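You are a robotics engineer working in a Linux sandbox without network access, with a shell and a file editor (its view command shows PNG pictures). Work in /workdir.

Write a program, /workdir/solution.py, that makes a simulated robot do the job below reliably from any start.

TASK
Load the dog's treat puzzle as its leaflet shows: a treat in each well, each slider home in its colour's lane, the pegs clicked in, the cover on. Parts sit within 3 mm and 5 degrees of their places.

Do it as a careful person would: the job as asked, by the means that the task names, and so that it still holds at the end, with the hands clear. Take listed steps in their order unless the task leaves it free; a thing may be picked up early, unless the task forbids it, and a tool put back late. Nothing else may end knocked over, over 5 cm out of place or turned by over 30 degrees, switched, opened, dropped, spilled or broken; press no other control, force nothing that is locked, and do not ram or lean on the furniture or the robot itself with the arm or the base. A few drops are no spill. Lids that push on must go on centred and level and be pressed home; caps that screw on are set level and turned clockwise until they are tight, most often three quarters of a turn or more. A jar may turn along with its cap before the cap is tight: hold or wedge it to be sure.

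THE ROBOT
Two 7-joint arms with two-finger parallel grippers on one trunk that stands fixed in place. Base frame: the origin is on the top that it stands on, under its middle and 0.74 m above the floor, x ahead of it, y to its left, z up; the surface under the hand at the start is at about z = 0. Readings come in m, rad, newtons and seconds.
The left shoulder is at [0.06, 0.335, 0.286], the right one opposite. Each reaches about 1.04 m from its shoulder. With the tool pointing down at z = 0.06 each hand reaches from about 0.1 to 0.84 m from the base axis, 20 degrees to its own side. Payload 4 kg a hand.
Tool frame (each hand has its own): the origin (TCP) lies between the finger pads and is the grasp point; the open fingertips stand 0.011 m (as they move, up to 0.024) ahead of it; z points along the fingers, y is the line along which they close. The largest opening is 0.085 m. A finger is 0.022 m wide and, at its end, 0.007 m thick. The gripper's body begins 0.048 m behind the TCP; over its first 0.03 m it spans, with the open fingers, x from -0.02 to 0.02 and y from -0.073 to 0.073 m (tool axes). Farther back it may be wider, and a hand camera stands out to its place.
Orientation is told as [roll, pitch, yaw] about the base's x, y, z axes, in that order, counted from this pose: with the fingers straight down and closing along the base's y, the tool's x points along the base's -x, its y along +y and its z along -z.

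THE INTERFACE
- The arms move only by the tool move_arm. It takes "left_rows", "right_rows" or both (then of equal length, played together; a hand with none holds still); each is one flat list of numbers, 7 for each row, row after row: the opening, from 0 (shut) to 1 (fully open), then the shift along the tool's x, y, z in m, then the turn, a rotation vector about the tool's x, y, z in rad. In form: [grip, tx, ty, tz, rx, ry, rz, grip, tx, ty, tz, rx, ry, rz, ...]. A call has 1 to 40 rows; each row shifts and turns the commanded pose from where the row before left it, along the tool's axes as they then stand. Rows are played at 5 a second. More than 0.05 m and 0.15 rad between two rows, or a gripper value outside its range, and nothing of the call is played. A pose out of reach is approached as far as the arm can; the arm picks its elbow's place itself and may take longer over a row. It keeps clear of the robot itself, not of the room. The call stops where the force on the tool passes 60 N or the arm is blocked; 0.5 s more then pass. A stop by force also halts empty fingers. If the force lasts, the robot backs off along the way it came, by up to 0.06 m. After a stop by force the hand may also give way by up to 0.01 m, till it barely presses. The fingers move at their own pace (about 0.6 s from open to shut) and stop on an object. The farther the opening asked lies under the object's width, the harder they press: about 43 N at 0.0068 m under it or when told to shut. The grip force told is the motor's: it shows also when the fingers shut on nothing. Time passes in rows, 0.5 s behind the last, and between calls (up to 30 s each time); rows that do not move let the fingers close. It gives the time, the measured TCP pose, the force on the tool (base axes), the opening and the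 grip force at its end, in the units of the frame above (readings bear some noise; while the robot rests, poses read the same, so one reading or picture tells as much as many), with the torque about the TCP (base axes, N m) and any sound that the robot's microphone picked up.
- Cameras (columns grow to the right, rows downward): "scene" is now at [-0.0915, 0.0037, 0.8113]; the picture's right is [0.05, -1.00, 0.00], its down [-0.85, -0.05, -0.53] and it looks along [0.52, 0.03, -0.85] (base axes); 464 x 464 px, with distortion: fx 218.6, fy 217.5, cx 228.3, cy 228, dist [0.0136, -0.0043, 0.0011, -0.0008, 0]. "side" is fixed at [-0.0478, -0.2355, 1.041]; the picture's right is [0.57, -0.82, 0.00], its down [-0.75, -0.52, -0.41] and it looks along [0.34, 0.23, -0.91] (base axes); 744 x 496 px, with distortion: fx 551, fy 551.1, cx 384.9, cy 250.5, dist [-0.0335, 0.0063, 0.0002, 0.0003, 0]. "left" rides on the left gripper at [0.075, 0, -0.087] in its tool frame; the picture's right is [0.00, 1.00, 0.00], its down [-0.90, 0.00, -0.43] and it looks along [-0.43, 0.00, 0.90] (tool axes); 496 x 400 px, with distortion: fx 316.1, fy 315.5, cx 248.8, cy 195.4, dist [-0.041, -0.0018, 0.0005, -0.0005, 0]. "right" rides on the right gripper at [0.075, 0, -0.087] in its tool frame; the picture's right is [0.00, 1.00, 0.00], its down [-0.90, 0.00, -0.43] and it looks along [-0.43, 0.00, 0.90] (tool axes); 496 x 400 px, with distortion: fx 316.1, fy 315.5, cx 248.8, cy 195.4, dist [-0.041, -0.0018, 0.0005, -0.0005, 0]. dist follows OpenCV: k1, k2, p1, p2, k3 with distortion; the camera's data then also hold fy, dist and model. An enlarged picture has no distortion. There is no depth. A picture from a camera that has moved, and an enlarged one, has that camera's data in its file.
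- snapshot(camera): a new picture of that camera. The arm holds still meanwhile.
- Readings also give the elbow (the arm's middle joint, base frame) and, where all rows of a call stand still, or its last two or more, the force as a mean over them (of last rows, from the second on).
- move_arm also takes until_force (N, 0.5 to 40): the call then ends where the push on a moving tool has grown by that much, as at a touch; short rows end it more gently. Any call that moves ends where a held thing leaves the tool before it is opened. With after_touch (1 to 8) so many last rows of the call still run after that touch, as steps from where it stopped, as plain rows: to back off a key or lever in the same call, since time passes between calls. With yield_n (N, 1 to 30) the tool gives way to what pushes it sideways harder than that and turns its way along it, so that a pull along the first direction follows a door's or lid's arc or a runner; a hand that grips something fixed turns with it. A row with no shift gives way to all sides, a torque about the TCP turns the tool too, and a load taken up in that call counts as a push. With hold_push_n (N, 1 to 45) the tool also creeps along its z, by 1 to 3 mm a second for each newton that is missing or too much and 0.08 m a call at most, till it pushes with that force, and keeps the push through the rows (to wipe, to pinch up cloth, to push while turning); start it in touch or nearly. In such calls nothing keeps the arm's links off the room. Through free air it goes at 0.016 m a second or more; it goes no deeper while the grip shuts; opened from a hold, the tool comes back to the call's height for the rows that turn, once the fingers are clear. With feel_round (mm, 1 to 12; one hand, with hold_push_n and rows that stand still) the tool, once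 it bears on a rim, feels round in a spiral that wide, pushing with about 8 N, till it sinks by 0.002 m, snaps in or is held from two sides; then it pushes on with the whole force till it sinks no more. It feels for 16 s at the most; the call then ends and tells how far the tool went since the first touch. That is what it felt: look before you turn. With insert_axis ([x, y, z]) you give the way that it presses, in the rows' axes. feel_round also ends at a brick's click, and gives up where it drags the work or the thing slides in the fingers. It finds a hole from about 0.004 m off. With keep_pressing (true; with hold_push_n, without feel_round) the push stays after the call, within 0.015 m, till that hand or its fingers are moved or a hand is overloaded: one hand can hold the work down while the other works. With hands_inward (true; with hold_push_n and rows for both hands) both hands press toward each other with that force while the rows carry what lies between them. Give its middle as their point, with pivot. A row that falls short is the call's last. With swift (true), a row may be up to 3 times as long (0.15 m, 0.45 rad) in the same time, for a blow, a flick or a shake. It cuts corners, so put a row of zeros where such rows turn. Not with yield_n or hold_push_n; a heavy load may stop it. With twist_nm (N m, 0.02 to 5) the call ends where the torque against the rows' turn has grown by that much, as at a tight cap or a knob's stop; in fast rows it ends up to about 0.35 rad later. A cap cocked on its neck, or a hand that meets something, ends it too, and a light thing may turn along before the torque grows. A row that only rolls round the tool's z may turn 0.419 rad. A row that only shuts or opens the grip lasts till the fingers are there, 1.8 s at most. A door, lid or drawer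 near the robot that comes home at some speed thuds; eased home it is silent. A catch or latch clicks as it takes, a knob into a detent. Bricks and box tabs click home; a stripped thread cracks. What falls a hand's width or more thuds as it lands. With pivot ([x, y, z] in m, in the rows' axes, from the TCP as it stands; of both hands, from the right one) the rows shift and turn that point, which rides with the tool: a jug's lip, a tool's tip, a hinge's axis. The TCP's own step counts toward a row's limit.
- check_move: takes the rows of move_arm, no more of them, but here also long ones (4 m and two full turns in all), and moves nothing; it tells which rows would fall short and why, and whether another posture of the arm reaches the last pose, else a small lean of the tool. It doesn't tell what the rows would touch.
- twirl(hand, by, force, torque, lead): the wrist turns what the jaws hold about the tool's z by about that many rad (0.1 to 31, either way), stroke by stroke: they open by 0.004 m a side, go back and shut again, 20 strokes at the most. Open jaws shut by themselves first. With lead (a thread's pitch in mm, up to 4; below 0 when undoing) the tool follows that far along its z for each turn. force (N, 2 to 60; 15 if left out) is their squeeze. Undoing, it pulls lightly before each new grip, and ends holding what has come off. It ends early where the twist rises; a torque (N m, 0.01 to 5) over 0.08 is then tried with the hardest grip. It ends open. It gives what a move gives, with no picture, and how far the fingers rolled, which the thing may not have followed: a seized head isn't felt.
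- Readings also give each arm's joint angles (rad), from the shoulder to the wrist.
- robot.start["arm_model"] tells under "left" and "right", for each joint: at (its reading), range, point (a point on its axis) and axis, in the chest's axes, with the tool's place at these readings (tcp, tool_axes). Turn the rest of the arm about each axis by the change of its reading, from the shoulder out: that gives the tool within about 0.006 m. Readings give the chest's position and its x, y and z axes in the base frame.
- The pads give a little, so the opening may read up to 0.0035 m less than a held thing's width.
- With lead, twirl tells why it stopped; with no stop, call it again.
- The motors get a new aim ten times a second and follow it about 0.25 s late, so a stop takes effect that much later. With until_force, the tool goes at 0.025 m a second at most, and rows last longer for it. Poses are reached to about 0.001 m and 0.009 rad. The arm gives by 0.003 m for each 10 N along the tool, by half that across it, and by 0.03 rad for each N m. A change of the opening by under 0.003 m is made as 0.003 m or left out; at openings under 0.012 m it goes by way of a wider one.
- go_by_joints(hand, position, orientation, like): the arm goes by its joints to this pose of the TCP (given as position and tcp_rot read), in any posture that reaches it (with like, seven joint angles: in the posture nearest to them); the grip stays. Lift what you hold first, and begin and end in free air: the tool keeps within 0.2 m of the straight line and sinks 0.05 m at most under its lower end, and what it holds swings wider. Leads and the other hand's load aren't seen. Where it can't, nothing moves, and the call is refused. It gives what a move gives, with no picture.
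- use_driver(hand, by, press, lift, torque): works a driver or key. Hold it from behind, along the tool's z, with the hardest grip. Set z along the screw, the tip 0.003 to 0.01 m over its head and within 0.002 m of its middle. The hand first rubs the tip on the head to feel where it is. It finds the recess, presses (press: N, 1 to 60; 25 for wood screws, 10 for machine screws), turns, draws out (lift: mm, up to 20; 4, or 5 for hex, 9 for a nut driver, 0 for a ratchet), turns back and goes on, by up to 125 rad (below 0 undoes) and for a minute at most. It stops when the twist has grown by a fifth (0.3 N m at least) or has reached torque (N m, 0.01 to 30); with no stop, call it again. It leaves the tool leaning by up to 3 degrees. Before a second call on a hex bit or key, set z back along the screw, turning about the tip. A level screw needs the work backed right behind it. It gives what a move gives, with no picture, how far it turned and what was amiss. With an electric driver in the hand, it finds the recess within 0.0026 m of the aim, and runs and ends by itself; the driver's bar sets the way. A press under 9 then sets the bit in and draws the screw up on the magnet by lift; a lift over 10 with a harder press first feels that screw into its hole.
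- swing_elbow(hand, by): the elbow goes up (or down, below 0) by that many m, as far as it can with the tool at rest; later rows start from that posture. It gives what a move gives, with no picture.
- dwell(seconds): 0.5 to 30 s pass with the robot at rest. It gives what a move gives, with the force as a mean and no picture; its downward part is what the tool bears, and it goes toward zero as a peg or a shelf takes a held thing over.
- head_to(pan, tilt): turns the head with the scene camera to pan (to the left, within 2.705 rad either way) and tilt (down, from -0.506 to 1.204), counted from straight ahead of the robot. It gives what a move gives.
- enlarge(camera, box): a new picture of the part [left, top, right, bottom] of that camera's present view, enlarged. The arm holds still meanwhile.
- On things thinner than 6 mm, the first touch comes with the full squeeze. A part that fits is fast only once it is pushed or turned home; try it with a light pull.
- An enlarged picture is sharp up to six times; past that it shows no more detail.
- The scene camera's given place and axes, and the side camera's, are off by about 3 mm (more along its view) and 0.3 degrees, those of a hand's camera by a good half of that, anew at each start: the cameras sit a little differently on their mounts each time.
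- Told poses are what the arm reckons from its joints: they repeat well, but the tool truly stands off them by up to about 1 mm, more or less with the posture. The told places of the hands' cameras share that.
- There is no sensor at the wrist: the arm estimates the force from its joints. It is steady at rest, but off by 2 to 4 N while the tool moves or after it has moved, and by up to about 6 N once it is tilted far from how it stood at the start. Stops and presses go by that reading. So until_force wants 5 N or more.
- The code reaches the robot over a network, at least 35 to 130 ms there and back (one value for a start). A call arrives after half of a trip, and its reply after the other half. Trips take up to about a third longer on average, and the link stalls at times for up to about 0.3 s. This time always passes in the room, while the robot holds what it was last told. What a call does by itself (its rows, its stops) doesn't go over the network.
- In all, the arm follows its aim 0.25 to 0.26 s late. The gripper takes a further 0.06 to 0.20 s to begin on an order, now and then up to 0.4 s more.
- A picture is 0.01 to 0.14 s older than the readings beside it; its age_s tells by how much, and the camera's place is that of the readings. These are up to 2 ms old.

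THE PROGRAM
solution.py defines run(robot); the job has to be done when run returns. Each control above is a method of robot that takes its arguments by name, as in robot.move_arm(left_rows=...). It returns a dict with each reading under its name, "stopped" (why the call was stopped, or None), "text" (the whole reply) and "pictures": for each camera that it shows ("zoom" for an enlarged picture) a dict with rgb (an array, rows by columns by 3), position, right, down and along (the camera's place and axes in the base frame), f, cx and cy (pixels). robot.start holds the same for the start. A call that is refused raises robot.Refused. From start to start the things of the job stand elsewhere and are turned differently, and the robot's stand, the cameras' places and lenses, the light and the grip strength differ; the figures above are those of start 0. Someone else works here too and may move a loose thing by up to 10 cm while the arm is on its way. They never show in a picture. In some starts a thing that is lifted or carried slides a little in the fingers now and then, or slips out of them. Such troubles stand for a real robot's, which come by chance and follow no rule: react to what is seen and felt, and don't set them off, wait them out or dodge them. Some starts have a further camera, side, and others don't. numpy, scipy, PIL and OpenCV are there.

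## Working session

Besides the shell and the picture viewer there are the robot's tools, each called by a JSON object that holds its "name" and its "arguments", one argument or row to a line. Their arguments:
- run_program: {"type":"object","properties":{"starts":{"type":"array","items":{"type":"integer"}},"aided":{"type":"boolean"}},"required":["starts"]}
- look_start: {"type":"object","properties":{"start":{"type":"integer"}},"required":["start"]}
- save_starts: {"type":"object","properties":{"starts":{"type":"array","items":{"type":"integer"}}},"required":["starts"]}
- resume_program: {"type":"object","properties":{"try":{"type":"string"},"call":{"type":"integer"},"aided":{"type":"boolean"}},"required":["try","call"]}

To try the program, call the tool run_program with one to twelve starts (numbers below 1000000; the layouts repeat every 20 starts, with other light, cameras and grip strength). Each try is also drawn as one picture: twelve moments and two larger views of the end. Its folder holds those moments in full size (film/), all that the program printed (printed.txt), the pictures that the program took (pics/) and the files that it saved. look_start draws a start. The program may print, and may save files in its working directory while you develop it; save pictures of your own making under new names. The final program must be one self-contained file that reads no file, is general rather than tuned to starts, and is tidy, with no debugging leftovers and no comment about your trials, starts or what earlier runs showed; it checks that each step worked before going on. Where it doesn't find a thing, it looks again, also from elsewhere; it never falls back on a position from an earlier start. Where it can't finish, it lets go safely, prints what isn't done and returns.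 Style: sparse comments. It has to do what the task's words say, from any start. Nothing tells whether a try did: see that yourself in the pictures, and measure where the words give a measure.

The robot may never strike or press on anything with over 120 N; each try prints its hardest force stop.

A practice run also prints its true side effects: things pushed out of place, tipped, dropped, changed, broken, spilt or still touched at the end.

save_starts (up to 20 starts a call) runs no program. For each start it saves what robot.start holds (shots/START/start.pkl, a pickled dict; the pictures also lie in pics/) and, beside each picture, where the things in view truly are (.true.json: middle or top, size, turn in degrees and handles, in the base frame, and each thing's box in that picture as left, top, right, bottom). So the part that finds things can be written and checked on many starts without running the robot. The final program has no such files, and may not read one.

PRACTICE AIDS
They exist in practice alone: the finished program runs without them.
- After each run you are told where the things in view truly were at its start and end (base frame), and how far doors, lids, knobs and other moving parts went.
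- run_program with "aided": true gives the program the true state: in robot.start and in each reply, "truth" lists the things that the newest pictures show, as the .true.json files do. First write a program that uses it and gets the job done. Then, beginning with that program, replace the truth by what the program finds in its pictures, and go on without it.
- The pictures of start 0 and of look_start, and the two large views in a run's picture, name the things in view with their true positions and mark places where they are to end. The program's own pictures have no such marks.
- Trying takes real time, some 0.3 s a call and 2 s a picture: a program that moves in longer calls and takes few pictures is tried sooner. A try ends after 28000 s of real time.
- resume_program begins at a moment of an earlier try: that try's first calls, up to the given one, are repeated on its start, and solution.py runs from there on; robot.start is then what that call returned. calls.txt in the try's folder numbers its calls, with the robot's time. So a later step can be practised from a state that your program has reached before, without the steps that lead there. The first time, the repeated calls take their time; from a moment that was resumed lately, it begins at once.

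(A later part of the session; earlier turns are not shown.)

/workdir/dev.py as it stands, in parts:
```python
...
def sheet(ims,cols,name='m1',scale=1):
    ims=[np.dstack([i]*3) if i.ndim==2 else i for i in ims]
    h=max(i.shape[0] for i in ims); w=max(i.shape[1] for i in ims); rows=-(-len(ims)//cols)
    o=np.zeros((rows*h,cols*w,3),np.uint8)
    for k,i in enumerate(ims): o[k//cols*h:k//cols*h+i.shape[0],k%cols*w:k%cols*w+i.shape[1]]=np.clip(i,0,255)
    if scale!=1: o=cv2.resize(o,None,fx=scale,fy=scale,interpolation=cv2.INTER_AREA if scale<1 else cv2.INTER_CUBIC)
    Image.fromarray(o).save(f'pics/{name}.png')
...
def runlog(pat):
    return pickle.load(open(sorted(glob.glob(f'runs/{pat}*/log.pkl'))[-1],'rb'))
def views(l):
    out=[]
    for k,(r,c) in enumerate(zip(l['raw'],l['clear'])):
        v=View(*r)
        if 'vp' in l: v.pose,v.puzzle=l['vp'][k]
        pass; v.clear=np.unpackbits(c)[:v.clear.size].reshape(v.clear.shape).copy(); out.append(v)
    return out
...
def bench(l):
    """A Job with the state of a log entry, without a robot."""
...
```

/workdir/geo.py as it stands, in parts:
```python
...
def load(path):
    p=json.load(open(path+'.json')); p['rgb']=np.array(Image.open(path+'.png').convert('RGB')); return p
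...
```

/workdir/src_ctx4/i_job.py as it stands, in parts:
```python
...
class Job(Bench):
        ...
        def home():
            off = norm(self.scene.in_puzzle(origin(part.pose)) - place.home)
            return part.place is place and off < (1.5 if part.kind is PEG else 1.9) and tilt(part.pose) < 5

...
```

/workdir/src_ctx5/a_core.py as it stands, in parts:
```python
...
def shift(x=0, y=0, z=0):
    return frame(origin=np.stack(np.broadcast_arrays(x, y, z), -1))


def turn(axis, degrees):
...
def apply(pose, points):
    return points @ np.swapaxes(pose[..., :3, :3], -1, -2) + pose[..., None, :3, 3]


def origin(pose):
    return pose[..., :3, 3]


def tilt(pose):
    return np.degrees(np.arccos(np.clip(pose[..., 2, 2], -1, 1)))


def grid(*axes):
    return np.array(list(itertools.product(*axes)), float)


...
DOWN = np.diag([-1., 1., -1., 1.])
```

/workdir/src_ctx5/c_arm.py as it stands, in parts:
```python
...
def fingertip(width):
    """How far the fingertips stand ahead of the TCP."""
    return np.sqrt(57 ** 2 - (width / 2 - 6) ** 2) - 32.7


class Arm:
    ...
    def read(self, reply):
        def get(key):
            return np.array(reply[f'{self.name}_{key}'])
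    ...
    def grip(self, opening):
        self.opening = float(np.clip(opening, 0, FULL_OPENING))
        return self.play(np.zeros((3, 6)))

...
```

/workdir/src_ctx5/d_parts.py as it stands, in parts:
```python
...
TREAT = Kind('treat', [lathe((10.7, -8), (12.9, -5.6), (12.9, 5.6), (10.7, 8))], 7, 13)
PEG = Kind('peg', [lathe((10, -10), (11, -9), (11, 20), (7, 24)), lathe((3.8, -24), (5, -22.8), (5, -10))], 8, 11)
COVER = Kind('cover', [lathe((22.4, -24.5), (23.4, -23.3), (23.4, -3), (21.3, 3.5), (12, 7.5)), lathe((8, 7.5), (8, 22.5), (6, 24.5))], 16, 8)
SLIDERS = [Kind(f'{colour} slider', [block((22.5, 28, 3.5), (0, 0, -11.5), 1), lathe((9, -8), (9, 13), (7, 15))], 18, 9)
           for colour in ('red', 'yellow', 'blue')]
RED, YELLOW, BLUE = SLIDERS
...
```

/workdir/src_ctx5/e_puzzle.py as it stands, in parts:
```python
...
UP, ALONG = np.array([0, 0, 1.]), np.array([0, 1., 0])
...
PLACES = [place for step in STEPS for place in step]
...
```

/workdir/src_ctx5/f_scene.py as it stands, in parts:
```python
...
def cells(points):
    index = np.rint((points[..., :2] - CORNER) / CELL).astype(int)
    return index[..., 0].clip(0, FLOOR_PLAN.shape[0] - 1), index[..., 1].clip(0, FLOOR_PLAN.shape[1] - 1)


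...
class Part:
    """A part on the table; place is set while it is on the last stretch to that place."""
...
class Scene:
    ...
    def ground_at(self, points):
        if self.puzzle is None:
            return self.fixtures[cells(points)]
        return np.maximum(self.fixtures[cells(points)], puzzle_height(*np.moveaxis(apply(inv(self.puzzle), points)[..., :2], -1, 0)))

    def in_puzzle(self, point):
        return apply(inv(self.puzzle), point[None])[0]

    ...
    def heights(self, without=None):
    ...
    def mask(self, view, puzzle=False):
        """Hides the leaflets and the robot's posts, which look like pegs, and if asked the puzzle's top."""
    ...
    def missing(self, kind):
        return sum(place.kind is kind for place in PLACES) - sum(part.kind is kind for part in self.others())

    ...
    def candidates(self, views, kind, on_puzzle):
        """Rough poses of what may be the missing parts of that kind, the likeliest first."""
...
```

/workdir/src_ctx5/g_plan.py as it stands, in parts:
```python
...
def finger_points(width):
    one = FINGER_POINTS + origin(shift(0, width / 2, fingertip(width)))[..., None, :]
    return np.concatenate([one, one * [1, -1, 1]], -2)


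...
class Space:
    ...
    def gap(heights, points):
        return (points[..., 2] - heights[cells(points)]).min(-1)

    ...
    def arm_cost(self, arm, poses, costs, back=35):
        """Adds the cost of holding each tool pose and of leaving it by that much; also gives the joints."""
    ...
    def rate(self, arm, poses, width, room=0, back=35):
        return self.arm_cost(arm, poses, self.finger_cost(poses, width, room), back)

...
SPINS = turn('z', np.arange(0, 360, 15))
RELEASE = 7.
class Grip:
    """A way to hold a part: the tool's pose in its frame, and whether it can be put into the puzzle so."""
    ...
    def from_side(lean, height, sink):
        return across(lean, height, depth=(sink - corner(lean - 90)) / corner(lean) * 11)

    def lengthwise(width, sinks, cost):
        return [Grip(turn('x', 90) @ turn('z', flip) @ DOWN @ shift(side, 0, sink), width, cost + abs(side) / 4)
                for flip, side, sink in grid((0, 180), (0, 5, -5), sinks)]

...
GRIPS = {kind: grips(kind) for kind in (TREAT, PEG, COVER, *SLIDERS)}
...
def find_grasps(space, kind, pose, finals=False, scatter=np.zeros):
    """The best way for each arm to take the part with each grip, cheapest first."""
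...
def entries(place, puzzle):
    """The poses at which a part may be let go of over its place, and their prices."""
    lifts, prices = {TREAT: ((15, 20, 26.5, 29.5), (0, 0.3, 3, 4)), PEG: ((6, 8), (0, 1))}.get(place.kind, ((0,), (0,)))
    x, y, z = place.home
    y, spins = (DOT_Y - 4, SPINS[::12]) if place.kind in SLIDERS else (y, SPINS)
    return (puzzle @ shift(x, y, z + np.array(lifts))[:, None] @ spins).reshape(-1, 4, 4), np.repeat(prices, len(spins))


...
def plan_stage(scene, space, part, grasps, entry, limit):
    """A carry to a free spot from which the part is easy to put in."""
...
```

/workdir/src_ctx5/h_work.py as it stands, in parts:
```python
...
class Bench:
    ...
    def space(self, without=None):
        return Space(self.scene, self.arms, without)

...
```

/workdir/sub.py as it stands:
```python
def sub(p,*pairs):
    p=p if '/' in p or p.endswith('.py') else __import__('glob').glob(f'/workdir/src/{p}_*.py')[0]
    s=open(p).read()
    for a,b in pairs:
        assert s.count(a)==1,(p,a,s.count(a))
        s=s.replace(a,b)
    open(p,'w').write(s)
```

View /workdir/pics/m1.png

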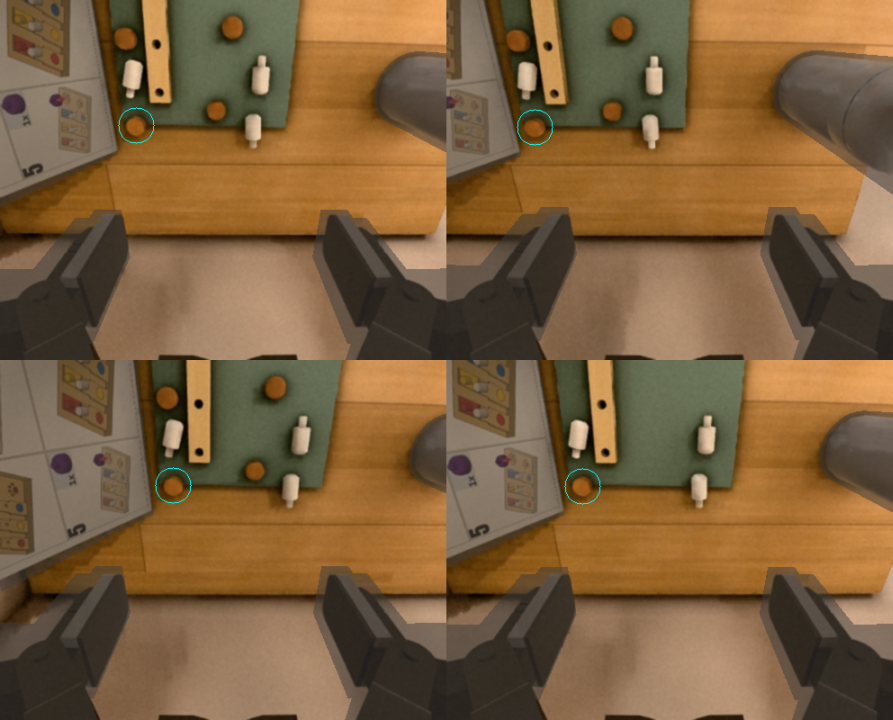

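```bash
cd /workdir && export OMP_NUM_THREADS=1 && cat > t27.py <<'E'
from dev import *
import gc
out=[]
for f in sorted(glob.glob('runs/01[789]_*/log.pkl')+glob.glob('runs/020_*/log.pkl')):
    L=pickle.load(open(f,'rb'))
    # truth: merged over the entries up to the first grip after each survey
    for i,l in enumerate(L):
        if l['tag']!='survey': continue
        tr={}
        for m in L[i:]:
            if m['tag'] in('pregrasp',) : break
            for t in m['truth'] or []:
                if any(w in t['name'] for w in('round','slider','peg')) and 'board' not in t['name']:
                    c=np.array(t['centre'])*1000
                    if not any(norm(c-o)<6 for o in tr.setdefault(t['name'],[])): tr[t['name']].append(c)
        l=dict(l); l['truth']=tr; l['run']=f[5:16]; out.append(l)
    del L; gc.collect()
print(len(out))
os.makedirs('/tmp/sv',exist_ok=True)
for k,l in enumerate(out): pickle.dump(l,open(f'/tmp/sv/{k:03}.pkl','wb'))
E
python3 t27.py
cat > t28.py <<'E'
from dev import *
import sys
NAMES={'round dog treat':TREAT,'locking peg':PEG,'round cover':COVER,'red slider':RED,'yellow slider':YELLOW,'blue slider':BLUE}
if len(sys.argv)>2: exec(open(sys.argv[2]).read())
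fs=sorted(glob.glob('/tmp/sv/*.pkl'))[int(sys.argv[1])::2]; n=0; t0=time.time(); miss=0; late=0
for f in fs:
    l=pickle.load(open(f,'rb'))
    J=bench(l); S=J.scene; S.loose=[]; vs=[S.mask(v) for v in views(l)]
    for name in ('red slider','blue slider','round cover','yellow slider','locking peg','round dog treat'):
        kind=NAMES[name]
        true=[c for c in l['truth'].get(name,[]) if not np.all(np.abs(S.in_puzzle(c)[:2])<[134,92]) and c[2]<45]
        if not true or not S.missing(kind): continue
        c=[origin(p) for p in S.candidates(vs,kind,False)]
        for p in true:
            r=[k for k,q in enumerate(c) if norm((p-q)[:2])<18]; n+=1
            if not r or r[0]>=len(true):
                miss+=not r; late+=bool(r); print(f[-7:-4],l['run'],l['call'],kind.name,p,'rank',r,'of',len(true),flush=True)
        S.loose+=[Part(kind,shift(*p)) for p in true]
print('parts',n,'missed',miss,'late',late,'time',time.time()-t0)
E
(timeout 560 python3 t28.py 0 > /tmp/a0.txt & timeout 560 python3 t28.py 1 > /tmp/a1.txt; wait); cat /tmp/a0.txt /tmp/a1.txt
```

```text
93
002 017_start48 33 peg [307. 148.  11.] rank [4] of 3
002 017_start48 33 treat [255. 398.   8.] rank [4] of 4
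004 017_start49 33 treat [436. 426.  18.] rank [4] of 4
006 017_start49 453 blue slider [ 393. -220.   25.] rank [] of 1
010 018_start51 33 treat [242. 457.  13.] rank [4] of 4
012 018_start51 220 treat [150. 438.  13.] rank [6] of 4
016 018_start52 133 treat [268. 444.  13.] rank [4] of 4
020 018_start52 747 peg [152. 163.  11.] rank [] of 2
022 018_start52 822 peg [152. 163.  11.] rank [2] of 2
024 018_start52 940 peg [455. 387.  11.] rank [1] of 1
026 018_start52 1007 peg [455. 387.  11.] rank [1] of 1
038 018_start58 33 treat [425. 265.  13.] rank [5, 6] of 4
038 018_start58 33 treat [172. 218.  18.] rank [4] of 4
040 019_start60 33 peg [413. 358.  19.] rank [3] of 3
040 019_start60 33 treat [165. 202.  11.] rank [4] of 4
042 019_start61 606 peg [438.  68.  11.] rank [] of 1
054 019_start64 33 peg [156. 404.  11.] rank [] of 3
064 020_start81 33 peg [437. 190.  21.] rank [4] of 3
066 020_start83 33 treat [408. 202.   8.] rank [4] of 4
068 020_start85 33 treat [456. 382.  18.] rank [] of 4
070 020_start85 239 peg [288. 389.  21.] rank [3] of 3
070 020_start85 239 treat [456. 382.  18.] rank [] of 4
082 020_start91 33 treat [242. 457.  13.] rank [4] of 4
086 020_start94 173 treat [244. 241.   8.] rank [3] of 3
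parts 358 missed 6 late 18 time 200.94473958015442
001 017_start46 33 treat [320. 338.  12.] rank [4] of 4
003 017_start48 417 peg [307. 148.  11.] rank [3] of 3
011 018_start51 157 treat [150. 438.  13.] rank [4, 5] of 4
015 018_start52 33 peg [212. 218.  21.] rank [3] of 3
021 018_start52 791 peg [455. 387.  11.] rank [2] of 2
023 018_start52 900 peg [455. 387.  11.] rank [2] of 1
027 018_start53 33 peg [307. 136.  21.] rank [3] of 3
039 018_start59 33 peg [178. 424.  11.] rank [3, 4] of 3
047 019_start62 657 peg [223.  38.  23.] rank [] of 2
049 019_start62 718 peg [225.  97.  21.] rank [] of 2
051 019_start63 33 treat [408. 202.   8.] rank [5] of 4
055 019_start64 385 peg [156. 404.  11.] rank [3] of 3
067 020_start83 119 treat [408. 202.   8.] rank [4] of 4
069 020_start85 170 treat [456. 382.  18.] rank [] of 4
083 020_start92 33 treat [268. 444.  13.] rank [4] of 4
085 020_start94 33 treat [244. 241.   8.] rank [4] of 4
parts 324 missed 3 late 13 time 188.91995811462402
```

```bash
cd /workdir && cat t18.py | head -50; echo ------; cat t20.py; echo -----
```

```text
from dev import *
import sys
NAME={'treat':'dog treat','peg':'peg','cover':'cover'}
for d in sorted(g for p in sys.argv[1:] for g in glob.glob(f'runs/{p}*')):
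  L=pickle.load(open(d+'/log.pkl','rb'))
  for l in L:
    if l['tag']=='inspect' and l['truth'] is not None and l['raw']:
        q0=float(l['line'].split()[-1]); t0=float(tilt(l['pose']))
        if q0<0.4 or (q0>0.75 and min(abs(t0-a) for a in (0,90,180))<3): continue
        k=l['kind']; c=[t for t in l['truth'] if NAME.get(k,k) in t['name']]
        c=min(c,key=lambda t:norm(1000*np.array(t['centre'])-origin(l['pose'])),default=None)
        if not c: continue
        J=bench(l); p,q=find_pose(KINDS[k],views(l),origin(l['pose']),J.scene.doubt)
        e=origin(p)-1000*np.array(c['centre'])
        flag='***' if norm(e)>3.5 or min(abs(tilt(p)-c['tilt']),abs(180-tilt(p)-c['tilt']))>6 else ''
        if flag or q<0.66: print(d[5:],l['call'],k,'old',q0,round(t0),'new %.2f'%q,round(float(tilt(p))),'true',c['tilt'],e.round(1),flag,flush=True)
------
from dev import *
for d in sorted(glob.glob('runs/01[789]*')):
    n=int(d[-2:])
    if n in (70,74): continue
    L=pickle.load(open(d+'/log.pkl','rb')); J=bench(L[-1]); S=J.scene; S.loose=[]; out=[]
    for k,pl in enumerate(PLACES):
        S.filled=PLACES[:k]; sp=J.space()
        if pl.kind in SLIDERS: pts=[pl.home+[0,-127,.5],pl.home+[0,-18,.5]]; spins=turn('z',np.array([90,-90]))
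        else: pts=[pl.home+(pl.kind.top+14)*UP,pl.home+pl.kind.top*UP]; spins=SPINS[::2]
        c=np.array([sum(sp.rate(arm,S.puzzle@shift(*p)@spins@DOWN@shift(z=-fingertip(0)),0)[0] for p in pts) for arm in J.arms])
        out.append(f'{c.min():.0f}/{np.isfinite(c).sum()}')
    print(n%20,origin(S.puzzle)[:2].round(),' '.join(out))
-----
```

```bash
cd /workdir && export OMP_NUM_THREADS=1
cat > /tmp/e.py <<'E'
from sub import sub
sub('g',("def find_grasps(space, kind, pose, finals=False, scatter=np.zeros):","def find_grasps(space, kind, pose, finals=False, scatter=np.zeros, step=15):"),
 ("(SPINS[:1] if kind in SLIDERS else SPINS)).reshape","turn('z', [0] if kind in SLIDERS else np.arange(0, 360, step))).reshape"))
E
PYTHONPATH=. python3 /tmp/e.py; cat > t29.py <<'E'
from dev import *
import sys
NAMES={'round dog treat':TREAT,'locking peg':PEG,'round cover':COVER,'red slider':RED,'yellow slider':YELLOW,'blue slider':BLUE}
rng=np.random.default_rng(int(sys.argv[1])); seen=set(); out=[]; tot=collections.Counter(); tt=collections.Counter()
for f in sorted(glob.glob('/tmp/sv/*.pkl')):
    l=pickle.load(open(f,'rb')); n=int(l['run'][-2:])%20
    if n in seen or n%2!=int(sys.argv[1])%2: continue
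    seen.add(n); J=bench(l); S=J.scene; S.loose=[]; S.filled=[]; space=J.space()
    for name,kind in NAMES.items():
        for c in l['truth'].get(name,[]):
            for rep in range(4):
                for _ in range(50):
                    a,r=rng.uniform(0,2*np.pi),rng.uniform(0,70)
                    p=c[:2]+r*np.array([np.cos(a),np.sin(a)])
                    R=turn('z',rng.uniform(0,360))@turn('y',90 if kind is PEG or kind is TREAT and rng.random()<.3 else 0)
                    pts=apply(shift(*p)@R,kind.points); g=S.ground_at(pts)
                    if np.ptp(g)==0 and g.max()<=10: break
                else: continue
                pose=shift(z=g.max()-pts[:,2].min())@shift(*p)@R; res=[]
                for step in (15,5):
                    t=time.time(); gs=find_grasps(space,kind,pose,step=step); tt[step]+=time.time()-t
                    res.append(gs[0].cost if gs else np.inf); tot[kind.name.split()[-1],step,'none']+=not gs
                tot[kind.name.split()[-1],'all']+=1
                if np.isinf(res[0]): print(n,kind.name,origin(pose).round(),round(float(tilt(pose))),np.round(res,1),'wall',S.wall,'leaf',[round(x[0,3]) for x in S.leaflets],flush=True); out.append((f,kind.name,pose,res))
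print(sorted(tot.items(),key=str),tt); pickle.dump(out,open(f'/tmp/mc{sys.argv[1]}.pkl','wb'))
E
(timeout 560 python3 t29.py 0 > /tmp/a0.txt & timeout 560 python3 t29.py 1 > /tmp/a1.txt; wait); cat /tmp/a0.txt /tmp/a1.txt
```

```text
8 peg [171. 405.  11.] 90 [ inf 13.7] wall 596.0 leaf [474, 461]
8 peg [373. 143.  11.] 90 [inf inf] wall 596.0 leaf [474, 461]
8 peg [432. 224.  11.] 90 [inf inf] wall 596.0 leaf [474, 461]
10 peg [442. 120.  11.] 90 [inf inf] wall 448.0 leaf [475, 458]
[(('cover', 'all'), 40), (('cover', 15, 'none'), 0), (('cover', 5, 'none'), 0), (('peg', 'all'), 120), (('peg', 15, 'none'), 4), (('peg', 5, 'none'), 3), (('slider', 'all'), 120), (('slider', 15, 'none'), 0), (('slider', 5, 'none'), 0), (('treat', 'all'), 160), (('treat', 15, 'none'), 0), (('treat', 5, 'none'), 0)] Counter({5: 136.99045753479004, 15: 43.039743185043335})
5 peg [452. 315.  21.] 90 [inf inf] wall 592.0 leaf [524, 501]
9 peg [ 84. 411.  11.] 90 [inf inf] wall 646.0 leaf [524, 488]
9 peg [ 62. 444.  11.] 90 [inf inf] wall 646.0 leaf [524, 488]
9 peg [ 53. 418.  11.] 90 [inf inf] wall 646.0 leaf [524, 488]
11 peg [422. 273.  11.] 90 [ inf 12.1] wall 652.0 leaf [474, 451]
13 peg [495. 178.  11.] 90 [inf inf] wall 544.0 leaf [522, 524]
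[(('cover', 'all'), 40), (('cover', 15, 'none'), 0), (('cover', 5, 'none'), 0), (('peg', 'all'), 120), (('peg', 15, 'none'), 6), (('peg', 5, 'none'), 5), (('slider', 'all'), 120), (('slider', 15, 'none'), 0), (('slider', 5, 'none'), 0), (('treat', 'all'), 160), (('treat', 15, 'none'), 0), (('treat', 5, 'none'), 0)] Counter({5: 133.11217284202576, 15: 42.560420513153076})
```

```bash
cd /workdir && export OMP_NUM_THREADS=1 && cat > t30.py <<'E'
from dev import *
import sys
if len(sys.argv)>2: exec(open(sys.argv[2]).read())
rng=np.random.default_rng(int(sys.argv[1])); seen=set(); bad=0; tot=0
for f in sorted(glob.glob('/tmp/sv/*.pkl')):
    l=pickle.load(open(f,'rb')); n=int(l['run'][-2:])%20
    if n in seen or n%2!=int(sys.argv[1])%2: continue
    seen.add(n); J=bench(l); S=J.scene; S.loose=[]; P0=S.puzzle
    print('layout',n,origin(P0)[:2].round(),'wall',S.wall,'leaf',[round(x[0,3]) for x in S.leaflets])
    for rep in range(8):
        S.puzzle=shift(P0[0,3]+rng.uniform(-20,20),P0[1,3]+rng.uniform(-15,15))@turn('z',rng.uniform(0,360)); out=[]
        for k,pl in enumerate(PLACES):
            S.filled=PLACES[:k]; sp=J.space()
            if pl.kind in SLIDERS: pts=[pl.home+[0,-127,.5],pl.home+[0,-18,.5]]; spins=turn('z',np.array([90,-90]))
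            else: pts=[pl.home+(pl.kind.top+14)*UP,pl.home+pl.kind.top*UP]; spins=SPINS[::2]
            c=np.array([sum(sp.rate(arm,S.puzzle@shift(*p)@spins@DOWN@shift(z=-fingertip(0)),0)[0] for p in pts) for arm in J.arms])
            poses,prices=entries(pl,S.puzzle)
            gs=[g for g in GRIPS[pl.kind] if g.final and (pl.kind is not PEG or tilt(g.tool@DOWN)>30)]
            e=[min((sp.rate(arm,poses@g.tool,g.width,RELEASE)[0]+prices+g.cost).min() for g in gs) for arm in J.arms]
            if np.isinf(c.min()) or np.isinf(min(e)): out.append(f'{pl.name}@{apply(S.puzzle,pl.home[None])[0][:2].round()} poke {c.min():.0f} entry {np.round(e)}')
        tot+=1; bad+=bool(out)
        if out: print('  ',origin(S.puzzle)[:2].round(),round(np.degrees(np.arctan2(S.puzzle[1,0],S.puzzle[0,0]))),out,flush=True)
print(bad,'of',tot)
E
(timeout 560 python3 t30.py 0 > /tmp/a0.txt & timeout 560 python3 t30.py 1 > /tmp/a1.txt; wait); cat /tmp/a0.txt /tmp/a1.txt | cut -c1-300
```

```text
layout 6 [311. -32.] wall 548.0 leaf [524, 514]
layout 8 [321.  -8.] wall 596.0 leaf [474, 461]
layout 10 [ 250. -141.] wall 448.0 leaf [475, 458]
   [ 234. -137.] -26 ['the red slider home@[170. -56.] poke inf entry [0. 2.]']
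layout 12 [282.  47.] wall 652.0 leaf [474, 476]
layout 14 [ 305. -143.] wall 450.0 leaf [498, 526]
layout 16 [301. -45.] wall 546.0 leaf [526, 524]
layout 18 [269.  -0.] wall 600.0 leaf [474, 460]
layout 0 [255.  -7.] wall 604.0 leaf [462, 474]
layout 2 [ 316. -149.] wall 446.0 leaf [447, 474]
layout 4 [272.  71.] wall 648.0 leaf [470, 474]
1 of 80
layout 5 [309.  -4.] wall 592.0 leaf [524, 501]
layout 9 [313.  52.] wall 646.0 leaf [524, 488]
layout 11 [242.  62.] wall 652.0 leaf [474, 451]
   [230.  50.] -52 ['the red slider home@[207. 150.] poke inf entry [0. 2.]']
   [231.  66.] -70 ['the red slider home@[240. 169.] poke inf entry [4. 0.]']
layout 13 [311. -57.] wall 544.0 leaf [522, 524]
layout 15 [315.  -6.] wall 590.0 leaf [512, 524]
layout 17 [279.  -2.] wall 590.0 leaf [472, 466]
layout 19 [314.  56.] wall 644.0 leaf [474, 464]
layout 1 [302. -47.] wall 550.0 leaf [524, 522]
layout 3 [317.  47.] wall 648.0 leaf [524, 524]
layout 7 [396.  36.] wall 652.0 leaf [524, 528]
2 of 80
```

```bash
cd /workdir && export OMP_NUM_THREADS=1 && cat > t31.py <<'E'
from dev import *
ims=[]
for f,name,pose,res in pickle.load(open('/tmp/mc0.pkl','rb'))+pickle.load(open('/tmp/mc1.pkl','rb')):
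    l=pickle.load(open(f,'rb')); J=bench(l); S=J.scene; S.loose=[Part(PEG,pose)]; S.filled=[]
    H=S.heights(); i,j=cells(origin(pose)); im=np.clip(H*6,0,255)[i-45:i+45,j-45:j+45][::-1,::-1]
    im=cv2.resize(im.astype(np.uint8),None,fx=2.6,fy=2.6,interpolation=cv2.INTER_NEAREST)
    cv2.putText(im,f'{origin(pose)[:2].round()} {res[1]:.0f}',(4,225),0,.5,255,1); ims.append(im)
sheet(ims,5)
E
python3 t31.py
```

```text
(no output)
```

View /workdir/pics/m1.png

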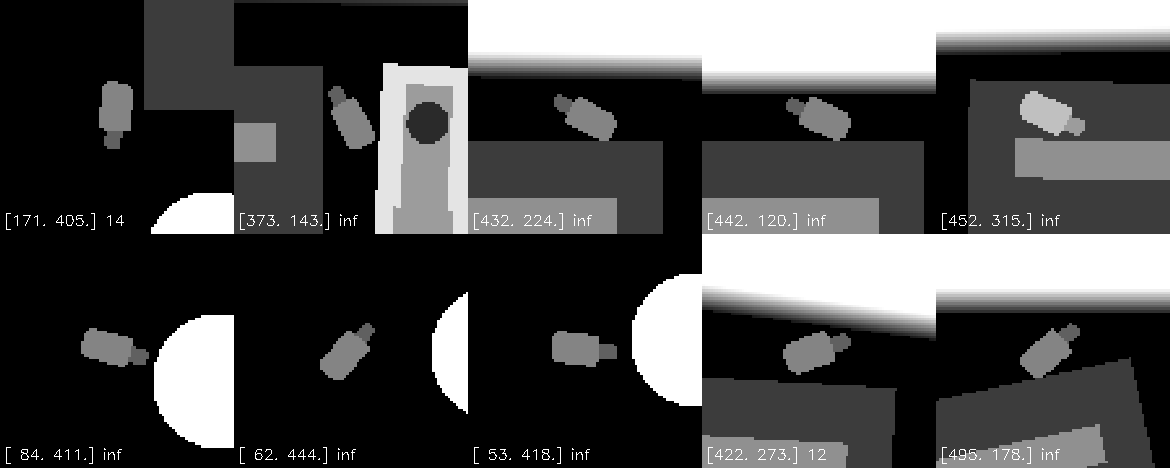

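```bash
cd /workdir && export OMP_NUM_THREADS=1 && cat > /tmp/e.py <<'E'
from sub import sub
sub('g',("""        return found + lengthwise(48, (8, 4), 4)""",
"""        found += [Grip(from_side(sign * lean, 23, sink), 22, 6 + (8.5 - sink) / 1.5)
                  for sign, lean, sink in grid((1, -1), (66, 78, 90, 102), (8.5, 4))]
        found += [Grip(from_side(sign * lean, -24, sink), 10, 5 + (7 - sink) / 1.5)
                  for sign, lean, sink in grid((1, -1), (90, 102, 114, 126), (7, 3))]
        return found + lengthwise(48, (8, 4), 4)"""),
 ("""                 abs(lean) / 7 + 3 * abs(np.cos(np.radians(spin))), abs(lean) <= 24)""",
  """                 abs(lean) / 7 + 3 * abs(np.cos(np.radians(spin))), abs(lean) <= 24 and abs(spin % 180 - 90) <= 30)"""))
E
PYTHONPATH=. python3 /tmp/e.py; sed -i 's/^    for name,kind in NAMES.items():/    for name,kind in [("locking peg",PEG)]:/; s/for rep in range(4)/for rep in range(14)/; s/res=\[\]$/res=[]/; s/for step in (15,5):/for step in (15,5):\n                    if step==5 and np.isfinite(res[0]): res.append(0); break/' t29.py
sed -i 's/if np.ptp(g)==0 and g.max()<=10: break/if np.ptp(g)==0 and g.max()<=10 and p[0]>130: break/' t29.py
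(timeout 560 python3 t29.py 0 > /tmp/a0.txt & timeout 560 python3 t29.py 1 > /tmp/a1.txt; wait); cat /tmp/a0.txt /tmp/a1.txt
```

```text
6 peg [319.  70.  11.] 90 [inf inf] wall 548.0 leaf [524, 514]
8 peg [309. 142.  11.] 90 [inf inf] wall 596.0 leaf [474, 461]
8 peg [306. 149.  11.] 90 [inf inf] wall 596.0 leaf [474, 461]
8 peg [330. 139.  11.] 90 [inf inf] wall 596.0 leaf [474, 461]
10 peg [443.  92.  11.] 90 [inf inf] wall 448.0 leaf [475, 458]
10 peg [442. 128.  11.] 90 [inf inf] wall 448.0 leaf [475, 458]
10 peg [442. 124.  11.] 90 [inf inf] wall 448.0 leaf [475, 458]
10 peg [441. 129.  11.] 90 [inf inf] wall 448.0 leaf [475, 458]
10 peg [439. 133.  11.] 90 [inf inf] wall 448.0 leaf [475, 458]
14 peg [484.  90.  11.] 90 [ inf 15.2] wall 450.0 leaf [498, 526]
14 peg [484. 220.  11.] 90 [ inf 18.8] wall 450.0 leaf [498, 526]
0 peg [422. 368.  11.] 90 [inf inf] wall 604.0 leaf [462, 474]
4 peg [149. 398.  11.] 90 [inf inf] wall 648.0 leaf [470, 474]
4 peg [153. 410.  11.] 90 [ inf 11.4] wall 648.0 leaf [470, 474]
4 peg [157. 410.  11.] 90 [inf inf] wall 648.0 leaf [470, 474]
[(('peg', 'all'), 420), (('peg', 15, 'none'), 15), (('peg', 5, 'none'), 12)] Counter({15: 18.99035143852234, 5: 1.7465953826904297})
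11 peg [422. 273.  11.] 90 [ inf 12.1] wall 652.0 leaf [474, 451]
13 peg [494. 170.  11.] 90 [inf inf] wall 544.0 leaf [522, 524]
19 peg [184. 425.  11.] 90 [inf inf] wall 644.0 leaf [474, 464]
[(('peg', 'all'), 420), (('peg', 15, 'none'), 3), (('peg', 5, 'none'), 2)] Counter({15: 19.281899452209473, 5: 0.3754575252532959})
```

```bash
cd /workdir && export OMP_NUM_THREADS=1 && sed -i 's/sheet(ims,5)/sheet(ims,6,scale=0.85)/' t31.py && python3 t31.py && cat > t32.py <<'E'
from dev import *
for f,name,pose,res in pickle.load(open('/tmp/mc0.pkl','rb'))+pickle.load(open('/tmp/mc1.pkl','rb')):
    if np.isfinite(res[1]): continue
    l=pickle.load(open(f,'rb')); J=bench(l); S=J.scene; S.loose=[]; S.filled=[]; space=J.space()
    best=(-99,); nf=0
    for gi,g in enumerate(GRIPS[PEG]):
        poses=pose@turn('z',np.arange(0,360,5))@g.tool
        poses=poses[(np.abs(poses[:,2,1])<0.55)&(poses[:,2,2]<-0.5)]
        if not len(poses): continue
        pts=np.concatenate([apply(poses,finger_points(g.width+e)) for e in (0,8)],1)
        fg=space.gap(space.bare,pts); nf+=(fg>=1.2).sum()
        for arm in J.arms:
            c,_=space.arm_cost(arm,poses,np.zeros(len(poses))); s=np.where(np.isfinite(c),fg,-99)
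            if s.max()>best[0]: best=(round(s.max(),1),gi,g.width,arm.name,round(float(tilt(poses[s.argmax()]@DOWN))))
    print(origin(pose).round(),'finger-feasible',nf,'best arm-feasible finger gap',best)
E
python3 t32.py
```

```text
[319.  70.  11.] finger-feasible 0 best arm-feasible finger gap (np.float64(0.1), 144, 22, 'right', 31)
[309. 142.  11.] finger-feasible 0 best arm-feasible finger gap (np.float64(-0.1), 152, 10, 'left', 20)
[306. 149.  11.] finger-feasible 0 best arm-feasible finger gap (np.float64(-0.1), 152, 10, 'left', 20)
[330. 139.  11.] finger-feasible 0 best arm-feasible finger gap (np.float64(-6.3), 136, 22, 'right', 26)
[443.  92.  11.] finger-feasible 0 best arm-feasible finger gap (np.float64(-2.9), 73, 22, 'left', 48)
[442. 128.  11.] finger-feasible 0 best arm-feasible finger gap (np.float64(-1.3), 176, 48, 'right', 55)
[442. 124.  11.] finger-feasible 0 best arm-feasible finger gap (np.float64(-2.2), 176, 48, 'right', 55)
[441. 129.  11.] finger-feasible 0 best arm-feasible finger gap (np.float64(-1.1), 172, 48, 'left', 45)
[439. 133.  11.] finger-feasible 0 best arm-feasible finger gap (np.float64(-1.1), 166, 10, 'right', 37)
[422. 368.  11.] finger-feasible 34 best arm-feasible finger gap (np.float64(1.1), 169, 48, 'right', 45)
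[149. 398.  11.] finger-feasible 312 best arm-feasible finger gap (np.float64(1.2), 16, 22, 'left', 36)
[157. 410.  11.] finger-feasible 308 best arm-feasible finger gap (np.float64(0.2), 138, 22, 'left', 23)
[494. 170.  11.] finger-feasible 4 best arm-feasible finger gap (np.float64(0.4), 158, 10, 'left', 43)
[184. 425.  11.] finger-feasible 138 best arm-feasible finger gap (np.float64(0.6), 178, 48, 'left', 30)
```

View /workdir/pics/m1.png

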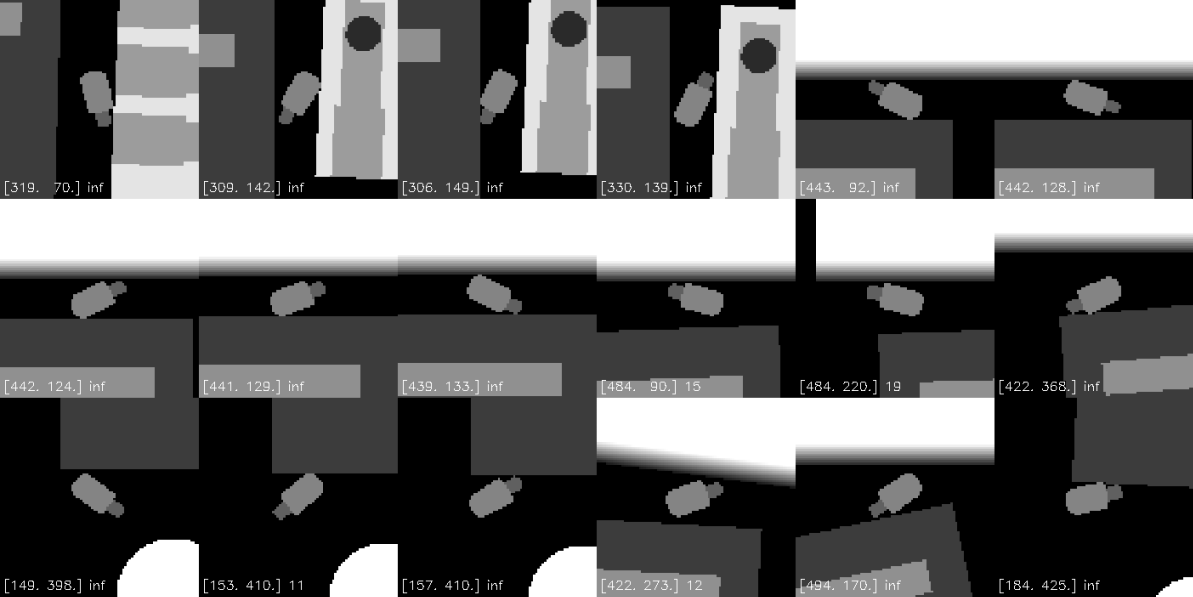

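```bash
cd /workdir && export OMP_NUM_THREADS=1 && cat > /tmp/e.py <<'E'
from sub import sub
sub('g',("scatter=np.zeros, step=15):","scatter=np.zeros, step=15, skew=np.eye(4)):"),
 ("""    tools = np.concatenate(tools)
""","""    tools = np.concatenate(tools) @ skew
"""))
sub('i',("""        return find_grasps(self.space(part), part.kind, part.pose, scatter=self.scatter)
""","""        \"\"\"In a tight spot the fingers come down off centre or askew, and right the part as they close.\"\"\"
        space = self.space(part)
        for twist, aside in sorted(grid((0, 10, -10, 20, -20), (0, 2.5, -2.5)).tolist(), key=lambda skew: abs(skew[0]) + 5 * abs(skew[1])):
            grasps = find_grasps(space, part.kind, part.pose, scatter=self.scatter, step=5, skew=shift(y=aside) @ turn('z', twist))
            if grasps:
                break
        return grasps
"""))
E
PYTHONPATH=. python3 /tmp/e.py; cat > t33.py <<'E'
from dev import *
for f,name,pose,res in pickle.load(open('/tmp/mc0.pkl','rb'))+pickle.load(open('/tmp/mc1.pkl','rb')):
    l=pickle.load(open(f,'rb')); J=bench(l); S=J.scene; p=Part(PEG,pose); S.loose=[p]; S.filled=[]
    t=time.time(); gs=J.grasps(p); r=''
    if gs:
        g=gs[0]; sp=J.space(p); c,st,stage=plan_stage(S,sp,p,gs,entries(PLACES[7],S.puzzle),np.inf)
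        r=f'{len(gs)} cost {g.cost:.1f} w {g.grip.width} open {g.opening} {g.arm.name} lean {tilt(pose@g.tool@DOWN):.0f} stage {c:.1f}'
    print(origin(pose).round(),r,round(time.time()-t,1))
L=runlog('020_start85')
l=[l for l in L if l['tag']=='plan'][-1]
J=bench(l); S=J.scene; p=[p for p in S.loose if p.kind is PEG][0]; gs=J.grasps(p); print([(round(g.cost,1),g.grip.width) for g in gs[:8]], plan_stage(S,J.space(p),p,gs,entries(PLACES[9],S.puzzle),np.inf)[0])
E
python3 t33.py
```

```text
[319.  70.  11.] 8 cost 7.2 w 48 open 66 left lean 0 stage 8.6 0.5
[309. 142.  11.] 6 cost 6.2 w 48 open 66 left lean 10 stage 7.9 1.1
[306. 149.  11.] 3 cost 14.5 w 48 open 56 left lean 30 stage 16.1 0.6
[330. 139.  11.] 3 cost 12.3 w 48 open 66 left lean 5 stage 13.8 0.6
[443.  92.  11.] 4 cost 11.1 w 48 open 66 right lean 5 stage 14.3 1.2
[442. 128.  11.] 2 cost 11.0 w 48 open 66 right lean 5 stage 14.3 0.6
[442. 124.  11.] 8 cost 6.2 w 48 open 66 left lean 10 stage 9.2 1.1
[441. 129.  11.] 8 cost 12.5 w 48 open 66 left lean 35 stage 15.8 0.6
[439. 133.  11.] 4 cost 11.1 w 48 open 66 right lean 5 stage 15.3 1.3
[484.  90.  11.] 1 cost 15.2 w 48 open 66 right lean 55 stage 19.6 0.4
[484. 220.  11.] 4 cost 18.8 w 22 open 30 left lean 24 stage 20.3 0.4
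[422. 368.  11.] 6 cost 7.5 w 48 open 66 right lean 25 stage 12.1 0.6
[149. 398.  11.] 1 cost 10.5 w 22 open 30 left lean 36 stage 12.4 0.5
[153. 410.  11.] 2 cost 11.4 w 10 open 18 left lean 25 stage 16.3 0.8
[157. 410.  11.] 1 cost 14.5 w 48 open 56 left lean 35 stage 17.0 0.5
[422. 273.  11.] 6 cost 12.1 w 48 open 56 right lean 55 stage 14.3 0.4
[494. 170.  11.] 6 cost 7.5 w 48 open 66 left lean 25 stage 8.6 0.6
[184. 425.  11.] 2 cost 7.5 w 48 open 66 left lean 30 stage 10.9 0.5
[(np.float64(7.2), 48), (np.float64(7.2), 48), (np.float64(8.0), 10), (np.float64(8.9), 48), (np.float64(9.0), 48), (np.float64(9.3), 10), (np.float64(9.3), 10), (np.float64(9.3), 10)] 8.642429192685903
```

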